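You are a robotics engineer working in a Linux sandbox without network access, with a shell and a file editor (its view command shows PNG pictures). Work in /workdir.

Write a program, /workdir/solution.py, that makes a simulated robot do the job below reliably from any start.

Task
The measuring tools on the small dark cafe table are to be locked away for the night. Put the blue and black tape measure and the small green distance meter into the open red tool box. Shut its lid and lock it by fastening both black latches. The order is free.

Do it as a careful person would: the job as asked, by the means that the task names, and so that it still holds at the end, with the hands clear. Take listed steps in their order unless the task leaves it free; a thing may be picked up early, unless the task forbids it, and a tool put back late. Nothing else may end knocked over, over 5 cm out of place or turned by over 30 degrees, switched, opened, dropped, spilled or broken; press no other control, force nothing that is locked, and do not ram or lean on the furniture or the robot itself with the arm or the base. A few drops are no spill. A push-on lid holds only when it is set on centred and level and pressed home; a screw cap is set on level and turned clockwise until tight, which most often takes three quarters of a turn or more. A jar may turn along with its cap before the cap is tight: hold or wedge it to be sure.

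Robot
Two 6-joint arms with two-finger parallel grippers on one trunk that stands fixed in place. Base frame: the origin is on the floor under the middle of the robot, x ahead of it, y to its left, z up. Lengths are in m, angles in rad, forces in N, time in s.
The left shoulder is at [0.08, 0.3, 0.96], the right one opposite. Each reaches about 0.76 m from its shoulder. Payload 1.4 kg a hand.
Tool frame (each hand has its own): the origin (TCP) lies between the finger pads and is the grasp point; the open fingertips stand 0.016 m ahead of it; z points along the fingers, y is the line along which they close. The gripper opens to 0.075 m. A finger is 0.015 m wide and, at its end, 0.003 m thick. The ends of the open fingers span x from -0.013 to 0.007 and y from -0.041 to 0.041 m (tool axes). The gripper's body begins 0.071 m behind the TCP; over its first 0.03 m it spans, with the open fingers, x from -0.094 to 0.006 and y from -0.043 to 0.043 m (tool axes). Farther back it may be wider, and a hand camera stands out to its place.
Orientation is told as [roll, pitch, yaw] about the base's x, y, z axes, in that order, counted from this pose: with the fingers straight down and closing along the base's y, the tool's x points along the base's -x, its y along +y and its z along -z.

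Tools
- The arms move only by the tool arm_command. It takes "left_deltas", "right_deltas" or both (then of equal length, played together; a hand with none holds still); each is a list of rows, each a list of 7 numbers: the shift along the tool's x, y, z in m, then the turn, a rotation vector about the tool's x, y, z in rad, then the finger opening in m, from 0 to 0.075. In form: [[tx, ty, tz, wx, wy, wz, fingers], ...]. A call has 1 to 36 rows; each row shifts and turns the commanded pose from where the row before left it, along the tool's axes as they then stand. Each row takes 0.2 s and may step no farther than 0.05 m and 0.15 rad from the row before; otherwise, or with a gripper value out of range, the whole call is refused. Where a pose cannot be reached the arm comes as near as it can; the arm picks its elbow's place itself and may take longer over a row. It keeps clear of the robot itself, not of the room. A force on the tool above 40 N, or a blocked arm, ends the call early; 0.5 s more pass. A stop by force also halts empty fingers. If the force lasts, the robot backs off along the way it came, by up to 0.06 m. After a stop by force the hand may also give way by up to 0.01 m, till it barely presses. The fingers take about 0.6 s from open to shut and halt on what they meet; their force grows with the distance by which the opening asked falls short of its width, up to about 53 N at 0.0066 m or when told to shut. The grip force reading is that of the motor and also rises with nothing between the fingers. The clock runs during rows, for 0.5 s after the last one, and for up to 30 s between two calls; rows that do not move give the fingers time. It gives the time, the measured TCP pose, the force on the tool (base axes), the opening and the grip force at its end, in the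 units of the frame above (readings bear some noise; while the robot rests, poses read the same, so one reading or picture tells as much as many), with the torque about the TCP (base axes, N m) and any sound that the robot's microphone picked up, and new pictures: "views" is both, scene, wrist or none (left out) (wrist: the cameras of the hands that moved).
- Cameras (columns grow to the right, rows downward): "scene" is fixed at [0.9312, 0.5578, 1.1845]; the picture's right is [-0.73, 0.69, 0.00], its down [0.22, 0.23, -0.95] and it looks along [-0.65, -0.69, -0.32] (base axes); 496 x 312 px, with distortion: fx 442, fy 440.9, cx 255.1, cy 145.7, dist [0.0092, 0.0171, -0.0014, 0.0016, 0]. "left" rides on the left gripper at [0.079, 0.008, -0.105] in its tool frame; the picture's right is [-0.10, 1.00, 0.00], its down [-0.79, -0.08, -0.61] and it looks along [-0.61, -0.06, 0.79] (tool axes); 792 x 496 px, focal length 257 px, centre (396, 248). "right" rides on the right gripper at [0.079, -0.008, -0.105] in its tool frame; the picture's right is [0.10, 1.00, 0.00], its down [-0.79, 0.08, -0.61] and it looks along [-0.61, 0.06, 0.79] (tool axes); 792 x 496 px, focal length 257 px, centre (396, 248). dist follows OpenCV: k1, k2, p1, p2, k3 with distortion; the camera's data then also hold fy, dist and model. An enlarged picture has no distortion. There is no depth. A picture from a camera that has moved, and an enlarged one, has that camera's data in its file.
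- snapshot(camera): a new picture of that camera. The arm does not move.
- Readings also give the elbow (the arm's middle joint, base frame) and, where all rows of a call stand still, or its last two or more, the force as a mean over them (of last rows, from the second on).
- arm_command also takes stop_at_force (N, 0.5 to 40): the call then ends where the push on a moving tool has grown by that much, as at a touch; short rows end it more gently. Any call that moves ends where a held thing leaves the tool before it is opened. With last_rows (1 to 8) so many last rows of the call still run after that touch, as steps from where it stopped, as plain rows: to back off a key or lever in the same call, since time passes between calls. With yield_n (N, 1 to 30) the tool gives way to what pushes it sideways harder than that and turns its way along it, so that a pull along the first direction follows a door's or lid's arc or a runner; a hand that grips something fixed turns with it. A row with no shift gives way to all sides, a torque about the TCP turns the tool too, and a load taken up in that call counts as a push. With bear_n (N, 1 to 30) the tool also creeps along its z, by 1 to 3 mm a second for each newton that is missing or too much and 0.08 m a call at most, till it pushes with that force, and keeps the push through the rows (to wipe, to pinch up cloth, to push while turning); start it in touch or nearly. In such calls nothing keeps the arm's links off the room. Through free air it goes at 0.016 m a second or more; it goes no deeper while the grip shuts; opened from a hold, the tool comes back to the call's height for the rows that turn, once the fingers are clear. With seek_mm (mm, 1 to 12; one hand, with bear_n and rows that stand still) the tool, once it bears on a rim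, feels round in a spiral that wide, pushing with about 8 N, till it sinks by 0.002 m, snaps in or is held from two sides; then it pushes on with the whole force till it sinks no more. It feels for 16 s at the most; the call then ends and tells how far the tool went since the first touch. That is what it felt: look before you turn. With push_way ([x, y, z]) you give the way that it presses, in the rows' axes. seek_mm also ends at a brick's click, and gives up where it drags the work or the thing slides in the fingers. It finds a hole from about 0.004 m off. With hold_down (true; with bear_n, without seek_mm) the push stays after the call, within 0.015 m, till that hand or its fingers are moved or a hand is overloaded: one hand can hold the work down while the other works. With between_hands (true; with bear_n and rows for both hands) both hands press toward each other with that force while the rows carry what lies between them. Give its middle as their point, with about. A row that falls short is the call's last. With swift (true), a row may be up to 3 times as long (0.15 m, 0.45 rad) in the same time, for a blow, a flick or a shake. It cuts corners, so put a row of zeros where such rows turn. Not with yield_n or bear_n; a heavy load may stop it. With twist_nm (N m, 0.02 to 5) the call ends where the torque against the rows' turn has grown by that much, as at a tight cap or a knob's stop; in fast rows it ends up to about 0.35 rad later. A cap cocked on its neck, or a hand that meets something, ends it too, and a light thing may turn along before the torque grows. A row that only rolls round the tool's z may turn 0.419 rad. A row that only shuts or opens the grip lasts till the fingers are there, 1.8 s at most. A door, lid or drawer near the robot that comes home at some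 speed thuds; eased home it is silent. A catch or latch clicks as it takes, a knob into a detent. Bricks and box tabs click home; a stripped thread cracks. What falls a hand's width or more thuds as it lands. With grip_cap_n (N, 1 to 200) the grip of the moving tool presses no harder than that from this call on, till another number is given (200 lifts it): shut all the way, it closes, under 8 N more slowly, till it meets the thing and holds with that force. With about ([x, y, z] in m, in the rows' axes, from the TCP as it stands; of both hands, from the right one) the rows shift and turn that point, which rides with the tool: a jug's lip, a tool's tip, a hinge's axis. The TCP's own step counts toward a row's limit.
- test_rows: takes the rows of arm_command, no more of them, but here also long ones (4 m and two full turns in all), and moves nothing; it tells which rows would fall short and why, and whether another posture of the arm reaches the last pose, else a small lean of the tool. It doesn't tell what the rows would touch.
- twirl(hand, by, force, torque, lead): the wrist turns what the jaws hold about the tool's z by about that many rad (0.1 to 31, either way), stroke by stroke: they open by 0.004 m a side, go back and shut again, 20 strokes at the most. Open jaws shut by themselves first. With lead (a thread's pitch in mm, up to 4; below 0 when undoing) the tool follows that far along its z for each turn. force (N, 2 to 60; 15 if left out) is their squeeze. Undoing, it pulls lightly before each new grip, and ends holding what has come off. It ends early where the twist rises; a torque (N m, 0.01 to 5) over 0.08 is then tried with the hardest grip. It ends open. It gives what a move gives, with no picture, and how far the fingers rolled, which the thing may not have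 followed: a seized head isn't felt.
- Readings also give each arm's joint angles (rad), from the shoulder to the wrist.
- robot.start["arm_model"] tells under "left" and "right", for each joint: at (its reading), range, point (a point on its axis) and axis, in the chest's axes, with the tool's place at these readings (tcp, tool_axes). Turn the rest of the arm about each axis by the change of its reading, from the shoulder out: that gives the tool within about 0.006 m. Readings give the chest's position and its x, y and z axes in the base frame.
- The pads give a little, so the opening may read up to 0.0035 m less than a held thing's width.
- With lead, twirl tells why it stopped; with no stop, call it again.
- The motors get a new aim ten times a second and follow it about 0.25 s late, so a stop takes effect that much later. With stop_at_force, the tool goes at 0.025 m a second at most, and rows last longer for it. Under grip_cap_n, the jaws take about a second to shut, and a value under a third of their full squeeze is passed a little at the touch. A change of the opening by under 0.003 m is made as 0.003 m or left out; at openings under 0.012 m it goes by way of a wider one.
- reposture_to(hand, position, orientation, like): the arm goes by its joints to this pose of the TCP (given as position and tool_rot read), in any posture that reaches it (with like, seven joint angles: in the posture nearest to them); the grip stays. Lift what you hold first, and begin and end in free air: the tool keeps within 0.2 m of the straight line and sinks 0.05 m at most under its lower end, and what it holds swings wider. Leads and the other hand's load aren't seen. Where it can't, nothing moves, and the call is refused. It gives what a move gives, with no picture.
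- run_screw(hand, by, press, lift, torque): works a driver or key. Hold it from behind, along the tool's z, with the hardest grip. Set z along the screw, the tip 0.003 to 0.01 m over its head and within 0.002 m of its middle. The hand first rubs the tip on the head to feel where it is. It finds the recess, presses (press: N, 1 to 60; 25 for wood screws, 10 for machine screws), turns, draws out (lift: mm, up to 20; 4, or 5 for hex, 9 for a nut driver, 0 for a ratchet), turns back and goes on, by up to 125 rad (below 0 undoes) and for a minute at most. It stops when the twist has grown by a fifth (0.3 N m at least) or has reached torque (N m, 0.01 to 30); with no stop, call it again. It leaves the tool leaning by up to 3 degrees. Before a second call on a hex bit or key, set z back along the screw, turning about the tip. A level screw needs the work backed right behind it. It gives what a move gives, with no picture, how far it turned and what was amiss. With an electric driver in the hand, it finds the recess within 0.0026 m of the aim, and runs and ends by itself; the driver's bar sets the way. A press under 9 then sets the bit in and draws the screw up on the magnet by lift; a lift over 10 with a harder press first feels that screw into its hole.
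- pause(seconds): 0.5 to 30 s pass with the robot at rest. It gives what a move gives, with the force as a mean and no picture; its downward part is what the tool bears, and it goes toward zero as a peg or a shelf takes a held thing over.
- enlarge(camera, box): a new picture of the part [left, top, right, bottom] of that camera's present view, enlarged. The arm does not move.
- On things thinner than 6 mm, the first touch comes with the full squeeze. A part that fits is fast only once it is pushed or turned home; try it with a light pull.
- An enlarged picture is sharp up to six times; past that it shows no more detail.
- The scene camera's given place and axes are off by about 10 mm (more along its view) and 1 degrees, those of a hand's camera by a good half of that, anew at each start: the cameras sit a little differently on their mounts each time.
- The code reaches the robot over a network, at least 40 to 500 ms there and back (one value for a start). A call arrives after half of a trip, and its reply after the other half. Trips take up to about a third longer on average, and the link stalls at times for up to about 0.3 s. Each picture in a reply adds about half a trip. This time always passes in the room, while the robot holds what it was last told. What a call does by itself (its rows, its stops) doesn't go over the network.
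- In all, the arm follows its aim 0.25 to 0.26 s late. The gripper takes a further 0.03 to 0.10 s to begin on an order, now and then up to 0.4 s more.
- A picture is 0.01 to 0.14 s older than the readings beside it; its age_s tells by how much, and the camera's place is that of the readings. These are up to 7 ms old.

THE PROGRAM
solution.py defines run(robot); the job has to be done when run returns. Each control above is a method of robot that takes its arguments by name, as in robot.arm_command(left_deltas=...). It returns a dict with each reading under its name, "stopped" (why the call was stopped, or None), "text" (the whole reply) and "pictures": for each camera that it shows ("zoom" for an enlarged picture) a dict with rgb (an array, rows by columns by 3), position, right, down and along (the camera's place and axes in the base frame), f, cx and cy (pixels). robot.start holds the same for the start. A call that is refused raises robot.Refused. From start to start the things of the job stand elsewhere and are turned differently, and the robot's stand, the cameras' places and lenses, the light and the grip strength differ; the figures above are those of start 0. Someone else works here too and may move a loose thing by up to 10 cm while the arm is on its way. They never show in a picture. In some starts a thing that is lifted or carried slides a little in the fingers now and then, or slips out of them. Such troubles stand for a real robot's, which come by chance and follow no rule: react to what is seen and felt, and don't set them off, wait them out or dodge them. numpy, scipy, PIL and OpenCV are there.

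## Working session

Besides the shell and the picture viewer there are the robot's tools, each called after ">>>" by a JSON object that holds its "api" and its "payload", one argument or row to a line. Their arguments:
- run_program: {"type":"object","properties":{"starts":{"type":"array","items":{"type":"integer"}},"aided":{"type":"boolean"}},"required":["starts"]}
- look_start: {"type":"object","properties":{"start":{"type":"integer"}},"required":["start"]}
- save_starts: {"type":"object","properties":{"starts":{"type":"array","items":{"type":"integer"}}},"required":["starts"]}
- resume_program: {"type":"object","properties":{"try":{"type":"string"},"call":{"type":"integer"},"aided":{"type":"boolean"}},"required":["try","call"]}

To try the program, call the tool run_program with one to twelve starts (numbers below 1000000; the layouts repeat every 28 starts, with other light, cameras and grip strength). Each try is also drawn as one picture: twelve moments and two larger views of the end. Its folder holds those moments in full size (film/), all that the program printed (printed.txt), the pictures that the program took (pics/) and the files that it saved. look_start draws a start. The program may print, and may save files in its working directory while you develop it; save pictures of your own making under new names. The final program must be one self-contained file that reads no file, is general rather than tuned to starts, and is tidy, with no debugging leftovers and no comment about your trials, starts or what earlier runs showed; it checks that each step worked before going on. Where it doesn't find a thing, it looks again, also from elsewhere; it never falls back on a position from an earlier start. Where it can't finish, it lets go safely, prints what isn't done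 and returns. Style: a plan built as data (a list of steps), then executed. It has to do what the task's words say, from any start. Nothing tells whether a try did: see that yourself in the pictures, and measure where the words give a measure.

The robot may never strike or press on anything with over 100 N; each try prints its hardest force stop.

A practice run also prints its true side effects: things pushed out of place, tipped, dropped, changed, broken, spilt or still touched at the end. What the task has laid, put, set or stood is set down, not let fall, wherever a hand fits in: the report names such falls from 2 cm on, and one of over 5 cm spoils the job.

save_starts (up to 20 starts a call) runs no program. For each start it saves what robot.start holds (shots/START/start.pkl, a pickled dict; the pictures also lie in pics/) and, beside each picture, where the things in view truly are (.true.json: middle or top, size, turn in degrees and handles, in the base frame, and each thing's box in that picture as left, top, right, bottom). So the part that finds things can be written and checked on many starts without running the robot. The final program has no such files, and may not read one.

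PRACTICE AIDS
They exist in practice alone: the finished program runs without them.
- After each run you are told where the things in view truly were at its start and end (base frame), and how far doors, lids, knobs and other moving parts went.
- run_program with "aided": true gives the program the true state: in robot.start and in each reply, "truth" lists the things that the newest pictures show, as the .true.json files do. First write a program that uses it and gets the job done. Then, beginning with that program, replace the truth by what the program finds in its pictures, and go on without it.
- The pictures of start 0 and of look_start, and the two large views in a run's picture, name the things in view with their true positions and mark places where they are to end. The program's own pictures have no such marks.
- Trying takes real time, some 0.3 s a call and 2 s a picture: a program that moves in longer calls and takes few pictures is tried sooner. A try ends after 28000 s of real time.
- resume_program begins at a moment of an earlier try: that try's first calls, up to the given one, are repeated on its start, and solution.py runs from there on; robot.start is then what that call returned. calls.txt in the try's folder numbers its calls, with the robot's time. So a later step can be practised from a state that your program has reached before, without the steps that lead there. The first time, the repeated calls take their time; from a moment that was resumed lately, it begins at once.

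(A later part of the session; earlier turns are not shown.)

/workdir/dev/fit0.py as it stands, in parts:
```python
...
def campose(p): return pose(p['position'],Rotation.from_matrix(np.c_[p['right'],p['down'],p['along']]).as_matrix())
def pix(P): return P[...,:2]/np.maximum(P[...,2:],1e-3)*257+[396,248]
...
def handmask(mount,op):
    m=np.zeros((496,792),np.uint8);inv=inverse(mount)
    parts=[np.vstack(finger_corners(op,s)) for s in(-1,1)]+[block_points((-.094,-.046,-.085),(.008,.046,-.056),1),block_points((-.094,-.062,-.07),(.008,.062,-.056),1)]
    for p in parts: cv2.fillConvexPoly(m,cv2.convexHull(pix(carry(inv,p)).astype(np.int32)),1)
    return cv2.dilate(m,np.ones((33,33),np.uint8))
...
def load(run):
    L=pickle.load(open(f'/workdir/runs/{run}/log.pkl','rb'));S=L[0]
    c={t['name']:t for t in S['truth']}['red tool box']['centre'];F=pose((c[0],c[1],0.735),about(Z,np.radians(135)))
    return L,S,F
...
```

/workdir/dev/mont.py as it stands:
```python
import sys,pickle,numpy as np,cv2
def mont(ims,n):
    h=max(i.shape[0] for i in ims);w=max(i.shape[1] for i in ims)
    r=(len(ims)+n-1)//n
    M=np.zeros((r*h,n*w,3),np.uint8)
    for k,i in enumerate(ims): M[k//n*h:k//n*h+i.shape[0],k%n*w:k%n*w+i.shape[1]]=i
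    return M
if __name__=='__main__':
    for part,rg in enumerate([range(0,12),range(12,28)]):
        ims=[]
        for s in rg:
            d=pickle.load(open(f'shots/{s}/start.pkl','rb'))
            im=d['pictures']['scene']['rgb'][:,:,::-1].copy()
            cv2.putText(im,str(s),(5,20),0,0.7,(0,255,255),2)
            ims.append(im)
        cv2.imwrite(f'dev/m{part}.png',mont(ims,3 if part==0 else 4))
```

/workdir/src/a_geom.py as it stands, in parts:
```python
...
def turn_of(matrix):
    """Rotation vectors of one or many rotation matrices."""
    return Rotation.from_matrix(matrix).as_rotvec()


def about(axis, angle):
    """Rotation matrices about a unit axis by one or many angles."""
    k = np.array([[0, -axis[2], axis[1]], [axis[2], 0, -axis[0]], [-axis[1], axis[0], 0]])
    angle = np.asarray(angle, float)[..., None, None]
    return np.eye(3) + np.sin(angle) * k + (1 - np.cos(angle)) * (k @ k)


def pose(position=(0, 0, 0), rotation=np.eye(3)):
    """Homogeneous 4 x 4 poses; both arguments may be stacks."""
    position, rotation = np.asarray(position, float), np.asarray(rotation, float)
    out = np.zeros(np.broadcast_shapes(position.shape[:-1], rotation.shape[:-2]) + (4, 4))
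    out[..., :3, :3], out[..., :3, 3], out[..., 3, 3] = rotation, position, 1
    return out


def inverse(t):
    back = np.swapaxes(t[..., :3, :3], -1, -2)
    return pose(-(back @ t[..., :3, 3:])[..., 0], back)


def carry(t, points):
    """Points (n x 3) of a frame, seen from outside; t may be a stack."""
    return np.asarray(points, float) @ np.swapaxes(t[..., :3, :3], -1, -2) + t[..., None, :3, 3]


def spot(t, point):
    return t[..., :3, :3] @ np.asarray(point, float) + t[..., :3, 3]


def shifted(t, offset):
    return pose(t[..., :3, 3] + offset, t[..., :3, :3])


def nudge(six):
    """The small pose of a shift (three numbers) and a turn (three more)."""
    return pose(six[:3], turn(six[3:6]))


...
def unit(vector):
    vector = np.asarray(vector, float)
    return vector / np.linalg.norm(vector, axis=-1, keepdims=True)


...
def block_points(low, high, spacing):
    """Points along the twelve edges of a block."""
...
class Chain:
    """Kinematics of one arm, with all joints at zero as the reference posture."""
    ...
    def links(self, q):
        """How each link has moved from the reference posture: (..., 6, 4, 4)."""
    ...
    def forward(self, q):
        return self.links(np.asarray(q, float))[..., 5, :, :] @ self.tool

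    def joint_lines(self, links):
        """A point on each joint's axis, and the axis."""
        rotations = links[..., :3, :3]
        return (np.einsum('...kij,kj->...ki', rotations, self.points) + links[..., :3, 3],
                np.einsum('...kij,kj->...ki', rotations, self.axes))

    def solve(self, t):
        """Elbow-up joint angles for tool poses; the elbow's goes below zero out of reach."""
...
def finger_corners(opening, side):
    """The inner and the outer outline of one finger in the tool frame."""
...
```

```bash
cd /workdir; cat > dev/fit3.py <<'E'
from fit0 import *
V=pickle.load(open('/workdir/dev/views3.pkl','rb'))
def torque(C,q):
    L=C.links(q);P,A=C.joint_lines(L)
    cs=[(1,(C.points[1]+C.points[2])/2,1.2),(2,(C.points[2]+C.points[3])/2,1.0),(3,C.wrist-[.04,0,.02],.45),(4,C.wrist,.35),(5,spot(C.tool,(-.035,0,-.08)),.65)]
    t=np.zeros(6)
    for k,c,m in cs:
        p=spot(L[k],c)
        for j in range(k+1): t[j]+=A[j]@np.cross(p-P[j],[0,0,-9.81*m])
    return t
def six(T): return np.r_[T[:3,3],turn_of(T[:3,:3])]
for key in sorted({(v['run'],v['h']) for v in V}):
    W=[v for v in V if (v['run'],v['h'])==key];L,S,F=load(key[0]);C=Chain(S['arm_model'][key[1]],S['chest position'])
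    mount=W[0]['mount'];mount=pose(np.mean([v['mount'][:3,3] for v in W],0),Rotation.from_matrix([v['mount'][:3,:3] for v in W]).mean().as_matrix())
    print(key,len(W))
    for v in W: v['tau']=torque(C,v['q'])
    for name,pri in dict(off=(1,0,0,0,0),sag=(1,1,0,0,0),base=(1,1,1,0,0),scale=(1,1,0,1,0),lash=(1,1,0,0,1),all=(1,1,1,1,1)).items():
        sd=np.r_[[.006]*3,[.012]*3,[.04*pri[0]]*6,np.array([0,.005,.01,.03,.03,.03])*pri[1],np.array([.005]*3+[.01]*3)*pri[2],[.02*pri[3]]*6,[.01*pri[4]]*6]+1e-9
        def tool(x,v): return nudge(x[18:24])@C.forward(v['q']+x[6:12]+x[12:18]*v['tau']+x[24:30]*(v['q']-[.5,.3,1.5,.7,1.57,0])+x[30:36]*np.tanh(v['tau']/.1+np.array([1,0,0,0,0,0])*(v['qc']-v['q'])/.002))
        def err(x,v): return six(v['T']@inverse(F)@tool(x,v)@mount@nudge(x[:6]))
        for v in W: v['L']=np.linalg.cholesky(np.linalg.inv(np.linalg.inv(v['H'])*0.8**2+np.diag([.001]*3+[.002]*3)**2)).T
        r=least_squares(lambda z:np.r_[z,np.concatenate([v['L']@err(z*sd,v) for v in W])],np.zeros(len(sd)),loss='soft_l1');x=r.x*sd
        E=np.array([six(inverse(tool(x,v))@F@inverse(v['T'])@inverse(mount@nudge(x[:6]))) for v in W])
        print('  ',name,'cost %.0f'%r.cost,'tcp med %.1f max %.1f mm'%(np.median(np.linalg.norm(E[:,:3],axis=1))*1000,np.linalg.norm(E[:,:3],axis=1).max()*1000),'ang %.2f'%np.degrees(np.median(np.linalg.norm(E[:,3:],axis=1))))
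        if name in('sag','all'): print('        mount',x[:3]*1000,np.degrees(x[3:6]),'off',np.degrees(x[6:12]),'sag',np.degrees(x[12:18]))
        if name=='all': print('        base',x[18:21]*1000,np.degrees(x[21:24]),'scale',x[24:30]*100,'lash',np.degrees(x[30:36]))
    print(np.array([v['tau'] for v in W]).mean(0),np.array([v['tau'] for v in W]).std(0))
E
cd dev; time python3 fit3.py
```

```text
('005_start0', 'left') 12
   off cost 102 tcp med 4.7 max 10.6 mm ang 0.65
   sag cost 98 tcp med 4.7 max 10.2 mm ang 0.70
        mount [ 5.4  -3.49  6.94] [-0.14  0.13 -0.14] off [-1.12  2.45 -2.87  3.53 -1.5   0.83] sag [ 0.   -0.03  0.16  0.26 -0.42  0.87]
   base cost 42 tcp med 1.9 max 5.7 mm ang 0.26
   scale cost 96 tcp med 4.7 max 10.6 mm ang 0.71
   lash cost 98 tcp med 4.7 max 10.5 mm ang 0.72
   all cost 39 tcp med 1.8 max 6.0 mm ang 0.23
        mount [ 4.51 -1.9   5.51] [ 0.09 -0.04 -0.38] off [-0.5   1.65  0.22  3.23 -2.05  1.97] sag [ 0.   -0.02 -0.02  0.22  0.3   0.26]
        base [46.09  6.5  -6.76] [ 0.1  -2.   -0.27] scale [ 0.09  0.21 -0.56 -0.82  0.31  0.05] lash [-0.07  0.08  0.01  0.12  0.25  0.27]
[0.   7.18 5.27 1.   0.05 0.  ] [0.   2.25 0.51 0.21 0.18 0.03]
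('005_start2', 'left') 12
   off cost 63 tcp med 4.0 max 7.5 mm ang 0.54
   sag cost 61 tcp med 3.7 max 8.1 mm ang 0.54
        mount [ 3.74 -4.8  -5.69] [-0.32 -0.17 -0.38] off [-0.8   0.91 -2.29  3.1  -0.82  0.76] sag [ 0.    0.    0.21 -0.04 -0.28  0.52]
   base cost 33 tcp med 2.0 max 5.7 mm ang 0.26
   scale cost 60 tcp med 3.7 max 7.9 mm ang 0.51
   lash cost 54 tcp med 3.1 max 6.5 mm ang 0.56
   all cost 26 tcp med 1.4 max 4.5 mm ang 0.21
        mount [ 2.95 -2.37 -8.05] [-0.23 -0.17 -0.44] off [-0.13 -0.24 -0.54  2.92 -0.59  1.49] sag [-0.    0.06  0.1  -0.09 -0.12 -0.31]
        base [16.63  4.7  -3.45] [ 0.   -0.46 -0.31] scale [ 0.1  -0.4  -0.23 -0.28  0.56 -0.2 ] lash [-0.17 -0.01 -0.03  0.11  0.31 -0.27]
[0.   7.27 5.2  1.11 0.01 0.  ] [0.   2.17 0.5  0.14 0.16 0.04]
('005_start2', 'right') 11
   off cost 130 tcp med 6.7 max 18.7 mm ang 0.53
   sag cost 117 tcp med 5.7 max 19.4 mm ang 0.55
        mount [-1.9   3.34  8.82] [-0.15 -0.2   0.06] off [-1.01  3.47 -2.94  3.93  0.26  1.58] sag [ 0.   -0.12  0.01  1.48 -0.67 -0.2 ]
   base cost 84 tcp med 3.0 max 19.9 mm ang 0.36
   scale cost 114 tcp med 5.8 max 19.5 mm ang 0.62
   lash cost 115 tcp med 5.7 max 19.2 mm ang 0.60
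   all cost 78 tcp med 3.0 max 19.3 mm ang 0.37
        mount [-2.03  7.17  3.46] [-0.25 -0.04  0.23] off [-0.16 -1.31  1.9   5.84  1.04  2.36] sag [-0.    0.13 -0.31 -0.28  1.    0.11]
        base [15.25  2.27 -3.51] [0.2  0.25 0.43] scale [ 0.32  0.73  0.64 -0.65  1.25  0.04] lash [-0.13 -0.07  0.09  0.14  0.18  0.11]
[ 0.    5.67  5.37  1.06 -0.03 -0.  ] [0.   1.65 0.46 0.24 0.2  0.04]
('005_start7', 'left') 12
   off cost 29 tcp med 1.6 max 9.0 mm ang 0.36
   sag cost 28 tcp med 1.5 max 9.2 mm ang 0.35
        mount [ 2.23  5.14 -3.14] [-0.12  0.41  0.33] off [-0.67  0.57  0.08  1.01 -1.24 -0.93] sag [ 0.    0.01 -0.09  0.17 -0.06  0.57]
   base cost 17 tcp med 1.4 max 8.0 mm ang 0.23
   scale cost 28 tcp med 1.6 max 9.3 mm ang 0.28
   lash cost 27 tcp med 1.5 max 9.3 mm ang 0.31
   all cost 15 tcp med 1.1 max 8.3 mm ang 0.19
        mount [ 2.32  6.7  -5.21] [-0.02  0.37  0.27] off [-0.78  0.18 -0.1   1.53 -1.38 -0.63] sag [ 0.    0.03  0.02 -0.14  0.84  0.02]
        base [13.75  1.05 -4.  ] [ 0.09 -0.62 -0.29] scale [-0.09 -0.23 -0.36 -0.47  0.48 -0.01] lash [-0.09  0.01 -0.01  0.08  0.11  0.01]
[ 0.    5.95  5.31  1.    0.03 -0.  ] [0.   2.29 0.44 0.27 0.21 0.04]
real	0m25.218s
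user	0m25.191s
sys	0m0.083s
```

```bash
cd /workdir; cat > dev/fit4.py <<'E'
from fit0 import *
import copy
src=open('/workdir/dev/fit3.py').read();exec(src[:src.index('for key in')])
for key in sorted({(v['run'],v['h']) for v in V}):
    W=[v for v in V if (v['run'],v['h'])==key];L,S,F=load(key[0]);C=Chain(S['arm_model'][key[1]],S['chest position'])
    mount=pose(np.mean([v['mount'][:3,3] for v in W],0),Rotation.from_matrix([v['mount'][:3,:3] for v in W]).mean().as_matrix())
    print(key,len(W))
    for v in W: v['tau']=torque(C,v['q']);v['L']=np.linalg.cholesky(np.linalg.inv(np.linalg.inv(v['H'])*0.8**2+np.diag([.001]*3+[.002]*3)**2)).T
    Q=np.array([v['q'] for v in W]);TAU=np.array([v['tau'] for v in W]);TT=np.array([v['T'] for v in W]);LL=np.array([v['L'] for v in W]);DQ=np.array([v['qc'] for v in W])-Q
    B0=pose(C.points[0])
    for name,pri in dict(shift=(1,0,0,0,0),shift_tilt=(1,1,0,0,0),links=(0,0,1,0,0),shift_links=(1,0,1,0,0),shift_sag=(1,0,0,1,0),shift_lash=(1,0,0,0,1),all=(1,1,1,1,1)).items():
        sd=np.r_[[.006]*3,[.012]*3,[.04]*6,np.array([0,.005,.01,.03,.03,.03])*pri[3],[.02*pri[0]]*3,[.01*pri[1]]*3,[.01*pri[2]]*6,[.01*pri[4]]*6]+1e-9
        def tool(x):
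            D=copy.copy(C);D.points=C.points.copy();D.tool=C.tool.copy()
            for k,(j,e) in enumerate([(1,X),(2,Z),(3,Z),(3,X),(4,Z),(4,Y)]): D.points[j:]+=x[24+k]*e;D.tool[:3,3]+=x[24+k]*e
            return B0@nudge(x[18:24])@inverse(B0)@D.forward(Q+x[6:12]+x[12:18]*TAU+x[30:36]*np.tanh(TAU/.1+np.array([1,0,0,0,0,0])*DQ/.002))
        sixs=lambda T:np.c_[T[:,:3,3],turn_of(T[:,:3,:3])]
        r=least_squares(lambda z:np.r_[z,(LL@sixs(TT@inverse(F)@tool(z*sd)@mount@nudge((z*sd)[:6]))[...,None]).ravel()],np.zeros(len(sd)),loss='soft_l1');x=r.x*sd
        E=sixs(inverse(tool(x))@F@inverse(TT)@inverse(mount@nudge(x[:6])))
        print('  ',name,'cost %.0f'%r.cost,'tcp med %.1f max %.1f mm'%(np.median(np.linalg.norm(E[:,:3],axis=1))*1000,np.linalg.norm(E[:,:3],axis=1).max()*1000),'ang %.2f'%np.degrees(np.median(np.linalg.norm(E[:,3:],axis=1))))
        if name in('shift',): print('        mount',x[:3]*1000,np.degrees(x[3:6]),'off',np.degrees(x[6:12]),'base',x[18:21]*1000,'tcp err',(tool(x)-C.forward(Q))[:,:3,3].mean(0)*1000)
        if name=='all': print('        base',x[18:21]*1000,np.degrees(x[21:24]),'links',x[24:30]*1000,'lash',np.degrees(x[30:36]),'sag',np.degrees(x[12:18]))
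E
cd dev; time python3 fit4.py
```

```text
('005_start0', 'left') 12
   shift cost 86 tcp med 2.7 max 8.5 mm ang 0.57
        mount [ 5.27 -0.81  3.99] [-0.24  0.13 -0.16] off [-0.71  0.95 -0.4   3.54 -1.42  1.06] base [ 9.26 -0.68 -1.95] tcp err [  2.96   4.21 -13.2 ]
   shift_tilt cost 37 tcp med 2.0 max 5.6 mm ang 0.36
   links cost 94 tcp med 3.4 max 8.7 mm ang 0.55
   shift_links cost 85 tcp med 2.7 max 9.0 mm ang 0.57
   shift_sag cost 84 tcp med 3.0 max 8.5 mm ang 0.62
   shift_lash cost 85 tcp med 2.8 max 8.1 mm ang 0.62
   all cost 30 tcp med 1.8 max 5.6 mm ang 0.25
        base [15.65  5.22 -3.15] [ 0.11 -2.1   0.01] links [ 2.35 -1.26 -2.61 -3.02 -0.14 -0.16] lash [-0.07  0.08  0.04  0.09  0.2   0.14] sag [-0.    0.03  0.04  0.58  0.19  0.16]
('005_start2', 'left') 12
   shift cost 39 tcp med 2.9 max 4.8 mm ang 0.33
        mount [ 2.97 -4.1  -5.2 ] [-0.21 -0.15 -0.4 ] off [ 0.11  0.56 -0.48  2.78 -0.5   1.31] base [6.13 6.16 2.1 ] tcp err [ 0.11  7.36 -6.  ]
   shift_tilt cost 34 tcp med 2.1 max 5.8 mm ang 0.32
   links cost 50 tcp med 3.8 max 9.5 mm ang 0.34
   shift_links cost 37 tcp med 2.8 max 4.6 mm ang 0.36
   shift_sag cost 35 tcp med 2.7 max 5.0 mm ang 0.31
   shift_lash cost 33 tcp med 2.2 max 4.4 mm ang 0.31
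   all cost 22 tcp med 1.2 max 3.9 mm ang 0.24
        base [13.23  2.87 -4.97] [-0.01 -0.61 -0.01] links [-0.7   0.09 -2.52 -5.57 -1.95 -0.68] lash [-0.19  0.03  0.01  0.09  0.17  0.1 ] sag [ 0.    0.03  0.16 -0.14  0.17  0.02]
('005_start2', 'right') 11
   shift cost 90 tcp med 2.8 max 20.2 mm ang 0.41
        mount [-1.18  8.2   1.67] [-0.21 -0.2   0.07] off [-0.04  0.31  0.15  5.08  0.66  2.3 ] base [19.13 -0.05 -3.53] tcp err [  7.65  -7.67 -17.81]
   shift_tilt cost 89 tcp med 3.0 max 20.3 mm ang 0.40
   links cost 100 tcp med 3.4 max 18.1 mm ang 0.33
   shift_links cost 86 tcp med 3.4 max 19.3 mm ang 0.41
   shift_sag cost 82 tcp med 2.9 max 20.2 mm ang 0.36
   shift_lash cost 87 tcp med 2.7 max 20.2 mm ang 0.49
   all cost 76 tcp med 3.0 max 19.5 mm ang 0.40
        base [21.14 -1.1  -3.73] [ 0.33 -0.38  0.  ] links [-2.7  -0.22  1.74 -3.96 -4.63  1.12] lash [-0.09 -0.01  0.08  0.13  0.13  0.01] sag [-0.    0.1  -0.06  0.25  0.89  0.01]
('005_start7', 'left') 12
   shift cost 27 tcp med 1.6 max 9.7 mm ang 0.35
        mount [ 2.33  6.85 -5.73] [-0.11  0.4   0.32] off [-0.66  0.33 -0.23  1.3  -1.22 -0.96] base [ 3.01 -2.11 -2.21] tcp err [ 1.62  0.23 -5.7 ]
   shift_tilt cost 18 tcp med 1.4 max 8.2 mm ang 0.27
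   links cost 27 tcp med 1.3 max 9.2 mm ang 0.36
   shift_links cost 25 tcp med 1.4 max 9.7 mm ang 0.35
   shift_sag cost 25 tcp med 1.5 max 9.9 mm ang 0.29
   shift_lash cost 25 tcp med 1.5 max 9.8 mm ang 0.30
   all cost 12 tcp med 0.9 max 7.5 mm ang 0.18
        base [ 6.12 -0.26 -0.99] [ 0.16 -0.64  0.03] links [ 1.55 -0.85 -1.69 -1.6   2.41 -0.15] lash [-0.1  -0.02  0.02  0.05 -0.04  0.02] sag [-0.    0.06  0.08  0.24  0.61  0.03]
real	0m4.155s
user	0m4.263s
sys	0m0.072s
```

```bash
cd /workdir
cat > dev/t8.py <<'E'
from fit0 import *
ims=[]
for run,h in (('005_start0','left'),('005_start2','right')):
    L,S,F=load(run);G=[]
    for r in L[1:]:
        if r['hand']==h and h in r['pictures']:
            f=cv2.GaussianBlur(r['pictures'][h]['rgb'].astype(np.float32),(0,0),0.8);f=np.log(f+20)
            G.append(np.sqrt((cv2.Sobel(f,-1,1,0)**2+cv2.Sobel(f,-1,0,1)**2).sum(2)));pic=r['pictures'][h];q=np.array(r[h+'_joint angles'])[[0,1,3,4,5,6]]
    g=np.median(G[:5],0);im=cv2.cvtColor(np.clip(g*170,0,255).astype(np.uint8),cv2.COLOR_GRAY2BGR)
    C=Chain(S['arm_model'][h],S['chest position']);mount=inverse(C.forward(q))@campose(pic)
    for k,im in enumerate((im,(255*(pic['rgb'][:,:,::-1]/255.)**.7).astype(np.uint8))):
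        im=cv2.resize(im[180:470,140:660],None,fx=1.5,fy=1.5,interpolation=cv2.INTER_CUBIC)
        for s in(-1,1):
            for p in pix(carry(inverse(mount),np.vstack(finger_corners(.075,s)))): cv2.circle(im,tuple(((p-[140,180])*1.5).astype(int)),2,(0,255,255),-1)
        ims.append(im)
cv2.imwrite('m.png',mont(ims,2))
E
cd dev; python3 t8.py
```

```text
(no output)
```

View /workdir/dev/m.png

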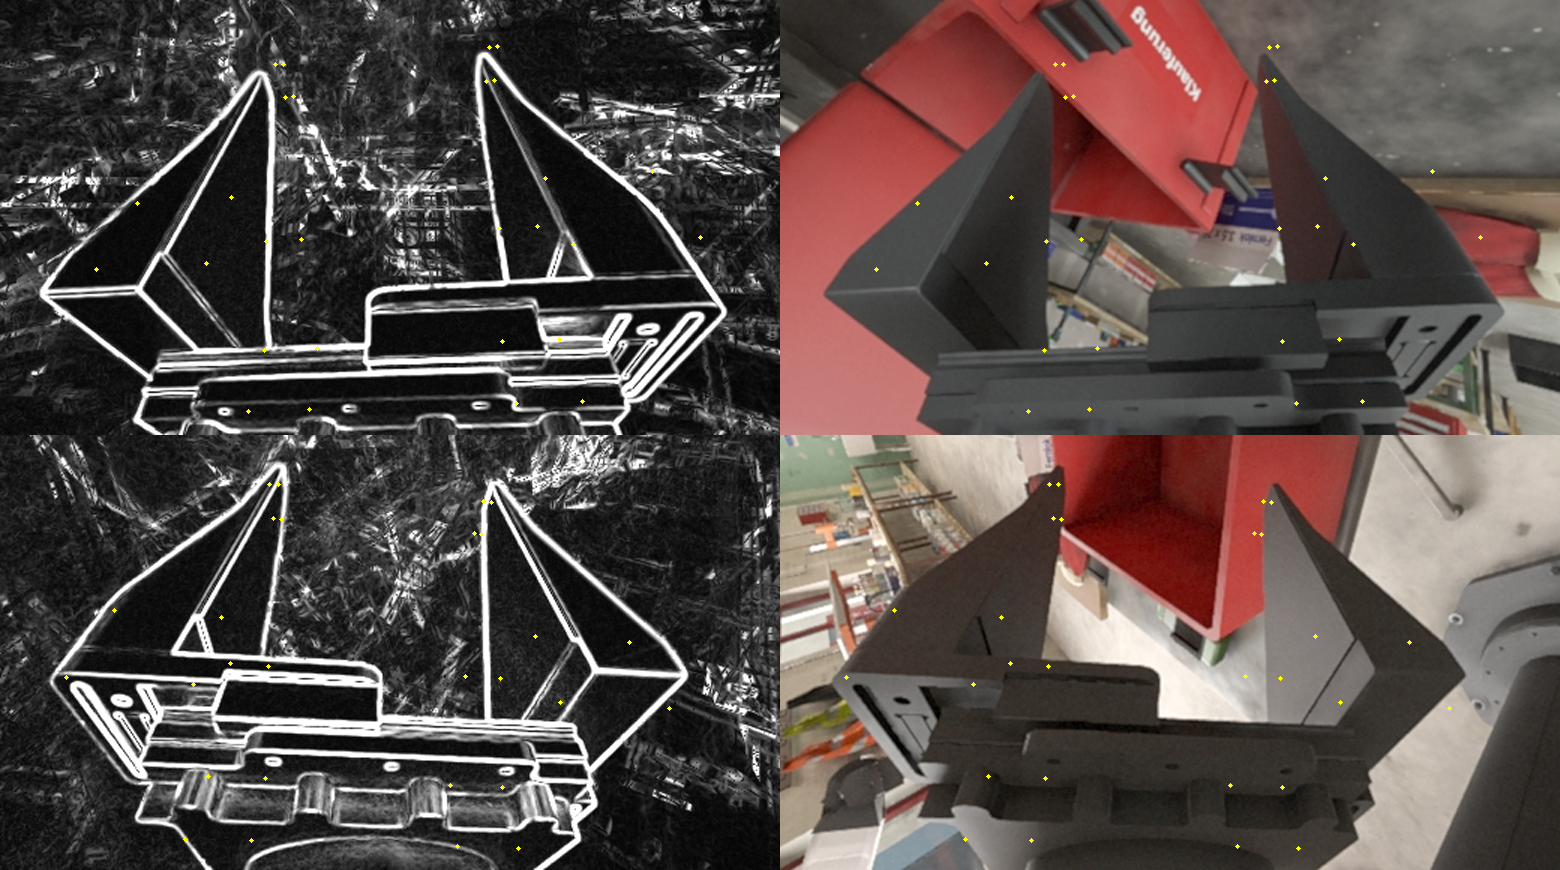

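```bash
cd /workdir; cat > dev/t9.py <<'E'
from fit0 import *
def edges(rgb):
    f=np.log(cv2.GaussianBlur(rgb.astype(np.float32),(0,0),0.8)+20)
    return np.sqrt((cv2.Sobel(f,-1,1,0)**2).sum(2)+(cv2.Sobel(f,-1,0,1)**2).sum(2))
L,S,F=load('005_start0');C=Chain(S['arm_model']['left'],S['chest position']);r=L[1]
mount=inverse(C.forward(np.array(r['left_joint angles'])[C.used]))@campose(r['pictures']['left'])
cp=lambda a:(np.array(a,float)+.5)/1.5+[140,180]
tips=cp([(262,72),(484,55)])
r=least_squares(lambda x:(pix(carry(inverse(shifted(mount,x)),[(.005,-.0387,.016),(.005,.0387,.016)]))-tips).ravel(),np.zeros(3));print(r.x*1000,r.fun)
M=shifted(mount,r.x)
def back(p,ax,val):
    d=np.c_[(cp(p)-[396,248])/257,np.ones(len(p))]@M[:3,:3].T;return M[:3,3]+d*((val-M[ax,3])/d[:,ax])[:,None]
print(back([(250,82),(225,115),(190,150),(150,185),(110,225),(45,291)],0,.005)*1000)
print(back([(497,68),(520,98),(560,135),(610,170),(645,205),(690,268),(723,308)],0,.005)*1000)
print(back([(268,80),(272,98),(271,160),(267,240),(268,345)],1,-.0375)*1000)
print(back([(480,70),(482,110),(492,180),(507,277)],1,.0375)*1000)
print(back([(160,255),(140,289)],1,-.0375)*1000,back([(565,235),(590,275)],1,.0375)*1000)
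E
cd dev; python3 t9.py
```

```text
[-2.4   3.12  6.94] [ 0.05  0.55 -0.04 -0.53]
[[  5.   -41.6   10.76]
 [  5.   -44.65  -6.51]
 [  5.   -49.81 -21.1 ]
 [  5.   -55.46 -33.05]
 [  5.   -59.4  -44.54]
 [  5.   -64.32 -59.57]]
[[  5.    41.02   7.01]
 [  5.    43.8   -9.29]
 [  5.    49.32 -25.52]
 [  5.    56.05 -37.92]
 [  5.    58.63 -47.77]
 [  5.    59.3  -61.47]
 [  5.    60.31 -68.42]]
[[  1.76 -37.5   16.05]
 [ -4.97 -37.5   14.23]
 [-18.6  -37.5   -3.71]
 [-32.51 -37.5  -26.08]
 [-53.24 -37.5  -49.34]]
[[ -0.7   37.5   15.06]
 [-13.02  37.5    8.07]
 [-26.6   37.5  -12.25]
 [-41.52  37.5  -37.66]]
[[ 12.6  -37.5  -57.76]
 [ 13.38 -37.5  -64.6 ]] [[ 11.84  37.5  -57.84]
 [ 14.78  37.5  -66.78]]
```

```bash
cd /workdir; cat > dev/t10.py <<'E'
from fit0 import *
def grads(rgb):
    f=np.log(cv2.GaussianBlur(rgb.astype(np.float32),(0,0),0.8)+20)
    return np.sqrt((cv2.Sobel(f,-1,1,0)**2+cv2.Sobel(f,-1,0,1)**2).sum(2))
D=[]
for run,h in (('005_start0','left'),('005_start2','right'),('005_start2','left'),('005_start7','left')):
    L,S,F=load(run);C=Chain(S['arm_model'][h],S['chest position']);R=[r for r in L[1:] if r['hand']==h and h in r['pictures']]
    D.append(dict(n=run+h,h=h,g=np.median([grads(r['pictures'][h]['rgb']) for r in R],0),M=inverse(C.forward(np.array(R[0][h+'_joint angles'])[C.used]))@campose(R[0]['pictures'][h])))
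for s in range(28):
    S=pickle.load(open(f'/workdir/shots/{s}/start.pkl','rb'))
    for h in('left','right'):
        C=Chain(S['arm_model'][h],S['chest position'])
        D.append(dict(n=str(s)+h,h=h,g=grads(S['pictures'][h]['rgb']),M=inverse(C.forward(np.array(S[h+'_joint angles'])[C.used]))@campose(S['pictures'][h])))
for h in ('left','right'): print(h,np.mean([d['M'][:3,3] for d in D if d['h']==h],0)*1000,np.std([d['M'][:3,3] for d in D if d['h']==h],0)*1000)
# outline of one finger, from the outer base over the tip to the inner slope: x, thickness, z
OUT=np.array([(8,25,-62),(7,22,-46),(7,18.5,-35),(6.5,12,-22),(6,6.5,-7),(5,3.5,9),(5,1.5,16),(1,0,16),(-6,0,14),(-20,0,-4),(-37,0,-30)],float)/1000
def pts(O):
    P=[];Tn=[];idx=[]
    for s in(-1,1):
        Q=np.c_[O[:,0],s*(.0375+O[:,1]),O[:,2]]
        for k in range(len(O)-1):
            for t in (0.17,0.5,0.83): P.append(Q[k]+t*(Q[k+1]-Q[k]));Tn.append(Q[k+1]-Q[k])
    return np.array(P),np.array(Tn)
def pj(d,x,P): return pix(carry(inverse(d['M']@nudge(x)),P))-.5
def samp(g,u): return cv2.remap(g,u[...,0].astype(np.float32),u[...,1].astype(np.float32),cv2.INTER_LINEAR)
SD=np.array([.005]*3+[.008]*3);rng=np.random.default_rng(0)
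def coarse(d,O):
    P,_=pts(O);g=cv2.GaussianBlur(np.minimum(d['g'],0.8),(0,0),1.0)
    a=np.arange(-.014,.0141,.001);G=np.stack(np.meshgrid(a,a,a[::2]),-1).reshape(-1,3)
    u=pix(carry(inverse(d['M']),P)[None]-G[:,None])-.5
    sc=samp(g,u).mean(1)-0.004*((G/.005)**2).sum(1);d['x']=np.r_[G[np.argmax(sc)],0,0,0]
def match(d,O,rg):
    P,Tn=pts(O);u=pj(d,d['x'],P);t=unit(pj(d,d['x'],P+.01*Tn)-u);n=np.c_[t[:,1],-t[:,0]];s=np.arange(-rg,rg+.1,.25)
    a=samp(d['g'],u[:,None]+n[:,None]*s[:,None]);i=np.argmax(np.minimum(a,1.5)*(1-.3*np.abs(s)/rg)+.01*a,1)
    d['m']=u+n*s[i][:,None];d['nn']=n;d['w']=(a[np.arange(len(i)),i]>.25)&(np.abs(s[i])<rg)
def res(d,x,P): return ((pj(d,x,P)-d['m'])*d['nn']).sum(1)*d['w']
O=OUT.copy()
for it in range(8):
    P,_=pts(O);H=np.eye(O.size)/.002**2;g=H@(O-OUT).ravel()
    for k,d in enumerate(D):
        if it in(0,3): coarse(d,O)
        for rg in(4,2.5):
            match(d,O,rg);r=least_squares(lambda z:np.r_[res(d,z*SD,P)/.7,z*.3],d['x']/SD,loss='cauchy');d['x']=r.x*SD
        e=res(d,d['x'],P);d['in']=((np.abs(e)<1)&d['w']).mean()
        if d['in']<0.6 and it>1: continue
        w=1/(1+(e/.7)**2)/.7**2*(4 if k<4 else 1)
        A=np.array([(res(d,d['x'],pts(O+1e-6*b.reshape(-1,3))[0])-e)/1e-6 for b in np.eye(O.size)]).T;B=np.array([(res(d,d['x']+1e-6*b,P)-e)/1e-6 for b in np.eye(6)]).T
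        Hb=(B.T*w)@B+np.diag(1/SD**2);gb=(B.T*w)@e+d['x']/SD**2;AB=(A.T*w)@B
        H+=(A.T*w)@A-AB@np.linalg.solve(Hb,AB.T);g+=(A.T*w)@e-AB@np.linalg.solve(Hb,gb)
    O-=np.linalg.solve(H,g).reshape(-1,3)
    ok=[d for d in D if d['in']>.6];xs=np.array([np.r_[d['M'][:3,:3]@d['x'][:3]*1000,np.degrees(d['x'][3:])] for d in ok])
    print(it,len(ok),np.median([d['in'] for d in D]),xs.mean(0),xs.std(0))
print(O*1000)
for d in D[:12]: print(d['n'],'%.2f'%d['in'],d['x'][:3]*1000,np.degrees(d['x'][3:]))
pickle.dump(O,open('finger.pkl','wb'))
E
cd dev; time python3 t10.py
```

```text
left [  79.17    7.8  -104.97] [0.62 0.48 0.29]
right [  79.39   -8.12 -104.61] [0.75 0.88 0.25]
0 60 0.7833333333333333 [ 1.25  0.28  0.75 -0.81 -0.14 -0.1 ] [4.72 3.94 5.25 0.46 0.73 0.25]
1 60 0.8333333333333334 [ 0.81  0.54  1.09 -0.81 -0.23 -0.14] [4.65 3.86 5.35 0.44 0.81 0.36]
2 60 0.8416666666666667 [-0.12  0.62  0.63 -0.34 -0.26 -0.16] [4.53 3.51 5.37 0.46 0.68 0.37]
3 60 0.8833333333333333 [-1.16  0.36  0.35  0.14 -0.15 -0.09] [4.35 3.05 5.3  0.27 0.4  0.22]
4 60 0.8833333333333333 [-0.98  0.51  0.15  0.12 -0.22 -0.08] [4.29 3.02 5.4  0.33 0.52 0.27]
5 60 0.8833333333333333 [-0.72  0.51  0.07  0.04 -0.23 -0.09] [4.29 3.01 5.45 0.37 0.59 0.29]
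6 60 0.9 [-0.55  0.45  0.08 -0.03 -0.21 -0.09] [4.31 3.   5.48 0.37 0.64 0.31]
7 60 0.9 [-0.49  0.42  0.08 -0.05 -0.19 -0.09] [4.32 3.   5.48 0.37 0.63 0.31]
[[ 11.65  19.55 -58.94]
 [  8.06  21.76 -50.8 ]
 [  6.44  17.46 -35.47]
 [  7.12  10.87 -22.04]
 [  6.4    7.01 -10.48]
 [  5.03   4.45   9.6 ]
 [  7.02   0.96  14.47]
 [  3.51  -0.34  14.93]
 [ -5.93   0.13  15.59]
 [-20.56   0.19  -2.04]
 [-40.98   1.33 -26.62]]
005_start0left 1.00 [ 3.96 -3.27  7.1 ] [-0.13  0.09 -0.14]
005_start2right 1.00 [-0.77  6.84  1.93] [-0.58 -0.07 -0.11]
005_start2left 1.00 [ 3.01 -2.24 -7.5 ] [-0.01 -0.16 -0.26]
005_start7left 1.00 [ 2.12  4.59 -2.87] [-0.33  0.03  0.29]
0left 0.90 [ 5.6  -2.27  6.68] [ 0.32 -0.27 -0.24]
0right 0.95 [-5.05  3.32  6.64] [ 0.55 -0.93 -0.04]
1left 0.83 [ 0.66 -6.68  3.92] [-0.44 -0.15 -0.08]
1right 0.88 [0.4  0.29 2.66] [-0.25 -0.14  0.03]
2left 0.90 [ 3.63 -2.22 -8.2 ] [ 0.24 -0.48 -0.52]
2right 0.95 [-1.79  6.62  2.07] [-0.59  0.33 -0.14]
3left 0.87 [-4.75  0.6   3.97] [-0.73  0.09  0.03]
3right 0.83 [-3.29 -1.43 -1.79] [ 0.66 -0.88  0.13]
real	0m12.944s
user	0m12.340s
sys	0m0.811s
```

```bash
cd /workdir
cat > dev/t11.py <<'E'
from fit0 import *
V=pickle.load(open('/workdir/dev/views3.pkl','rb'));out=[]
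for run in {v['run'] for v in V}:
    L,S,F=load(run);t={t['name']:t for t in S['truth']}['tape measure'];O=pose(t['centre'],about(Z,np.radians(t['yaw'])))
    for r in L[1:]:
        h=r['hand']
        for v in V:
            if v['run']==run and v['h']==h and h in r['pictures'] and np.allclose(v['q'],np.array(r[h+'_joint angles'])[[0,1,3,4,5,6]]):
                T=v['T']@inverse(F)@O;u=pix(T[:3,3])
                if T[2,3]>0.05 and 25<u[0]<770 and 20<u[1]<330 and not handmask(v['mount'],.075)[int(u[1]),int(u[0])]:
                    eye=inverse(T)[:3,3];d=np.linalg.norm(eye);z=unit(-eye);x=unit(np.cross(z,Z));Cv=pose(eye,np.c_[x,np.cross(z,x),z]);f=d*2700
                    K=np.array([[f,0,150],[0,f,150],[0,0,1]]);H=np.array([[257,0,395.5],[0,257,247.5],[0,0,1]])@(T@Cv)[:3,:3]@np.linalg.inv(K)
                    im=cv2.warpPerspective(r['pictures'][h]['rgb'][:,:,::-1],H,(300,300),flags=cv2.INTER_CUBIC|cv2.WARP_INVERSE_MAP);im=(255*(im/255.)**.7).astype(np.uint8)
                    P=carry(inverse(Cv),block_points((-.036,-.016,-.0335),(.036,.016,.0335),.006));uu=P[:,:2]/P[:,2:]*f+150
                    for p,q in zip(uu,block_points((-.036,-.016,-.0335),(.036,.016,.0335),.006)): cv2.circle(im,tuple(p.astype(int)),1,(0,255,255) if q[0]<.035 else (0,0,255),-1)
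                    out.append((d,im))
out.sort(key=lambda a:a[0]);cv2.imwrite('m.png',mont([i for d,i in out[:15]],5))
E
cd dev; python3 t11.py
```

```text
(no output)
```

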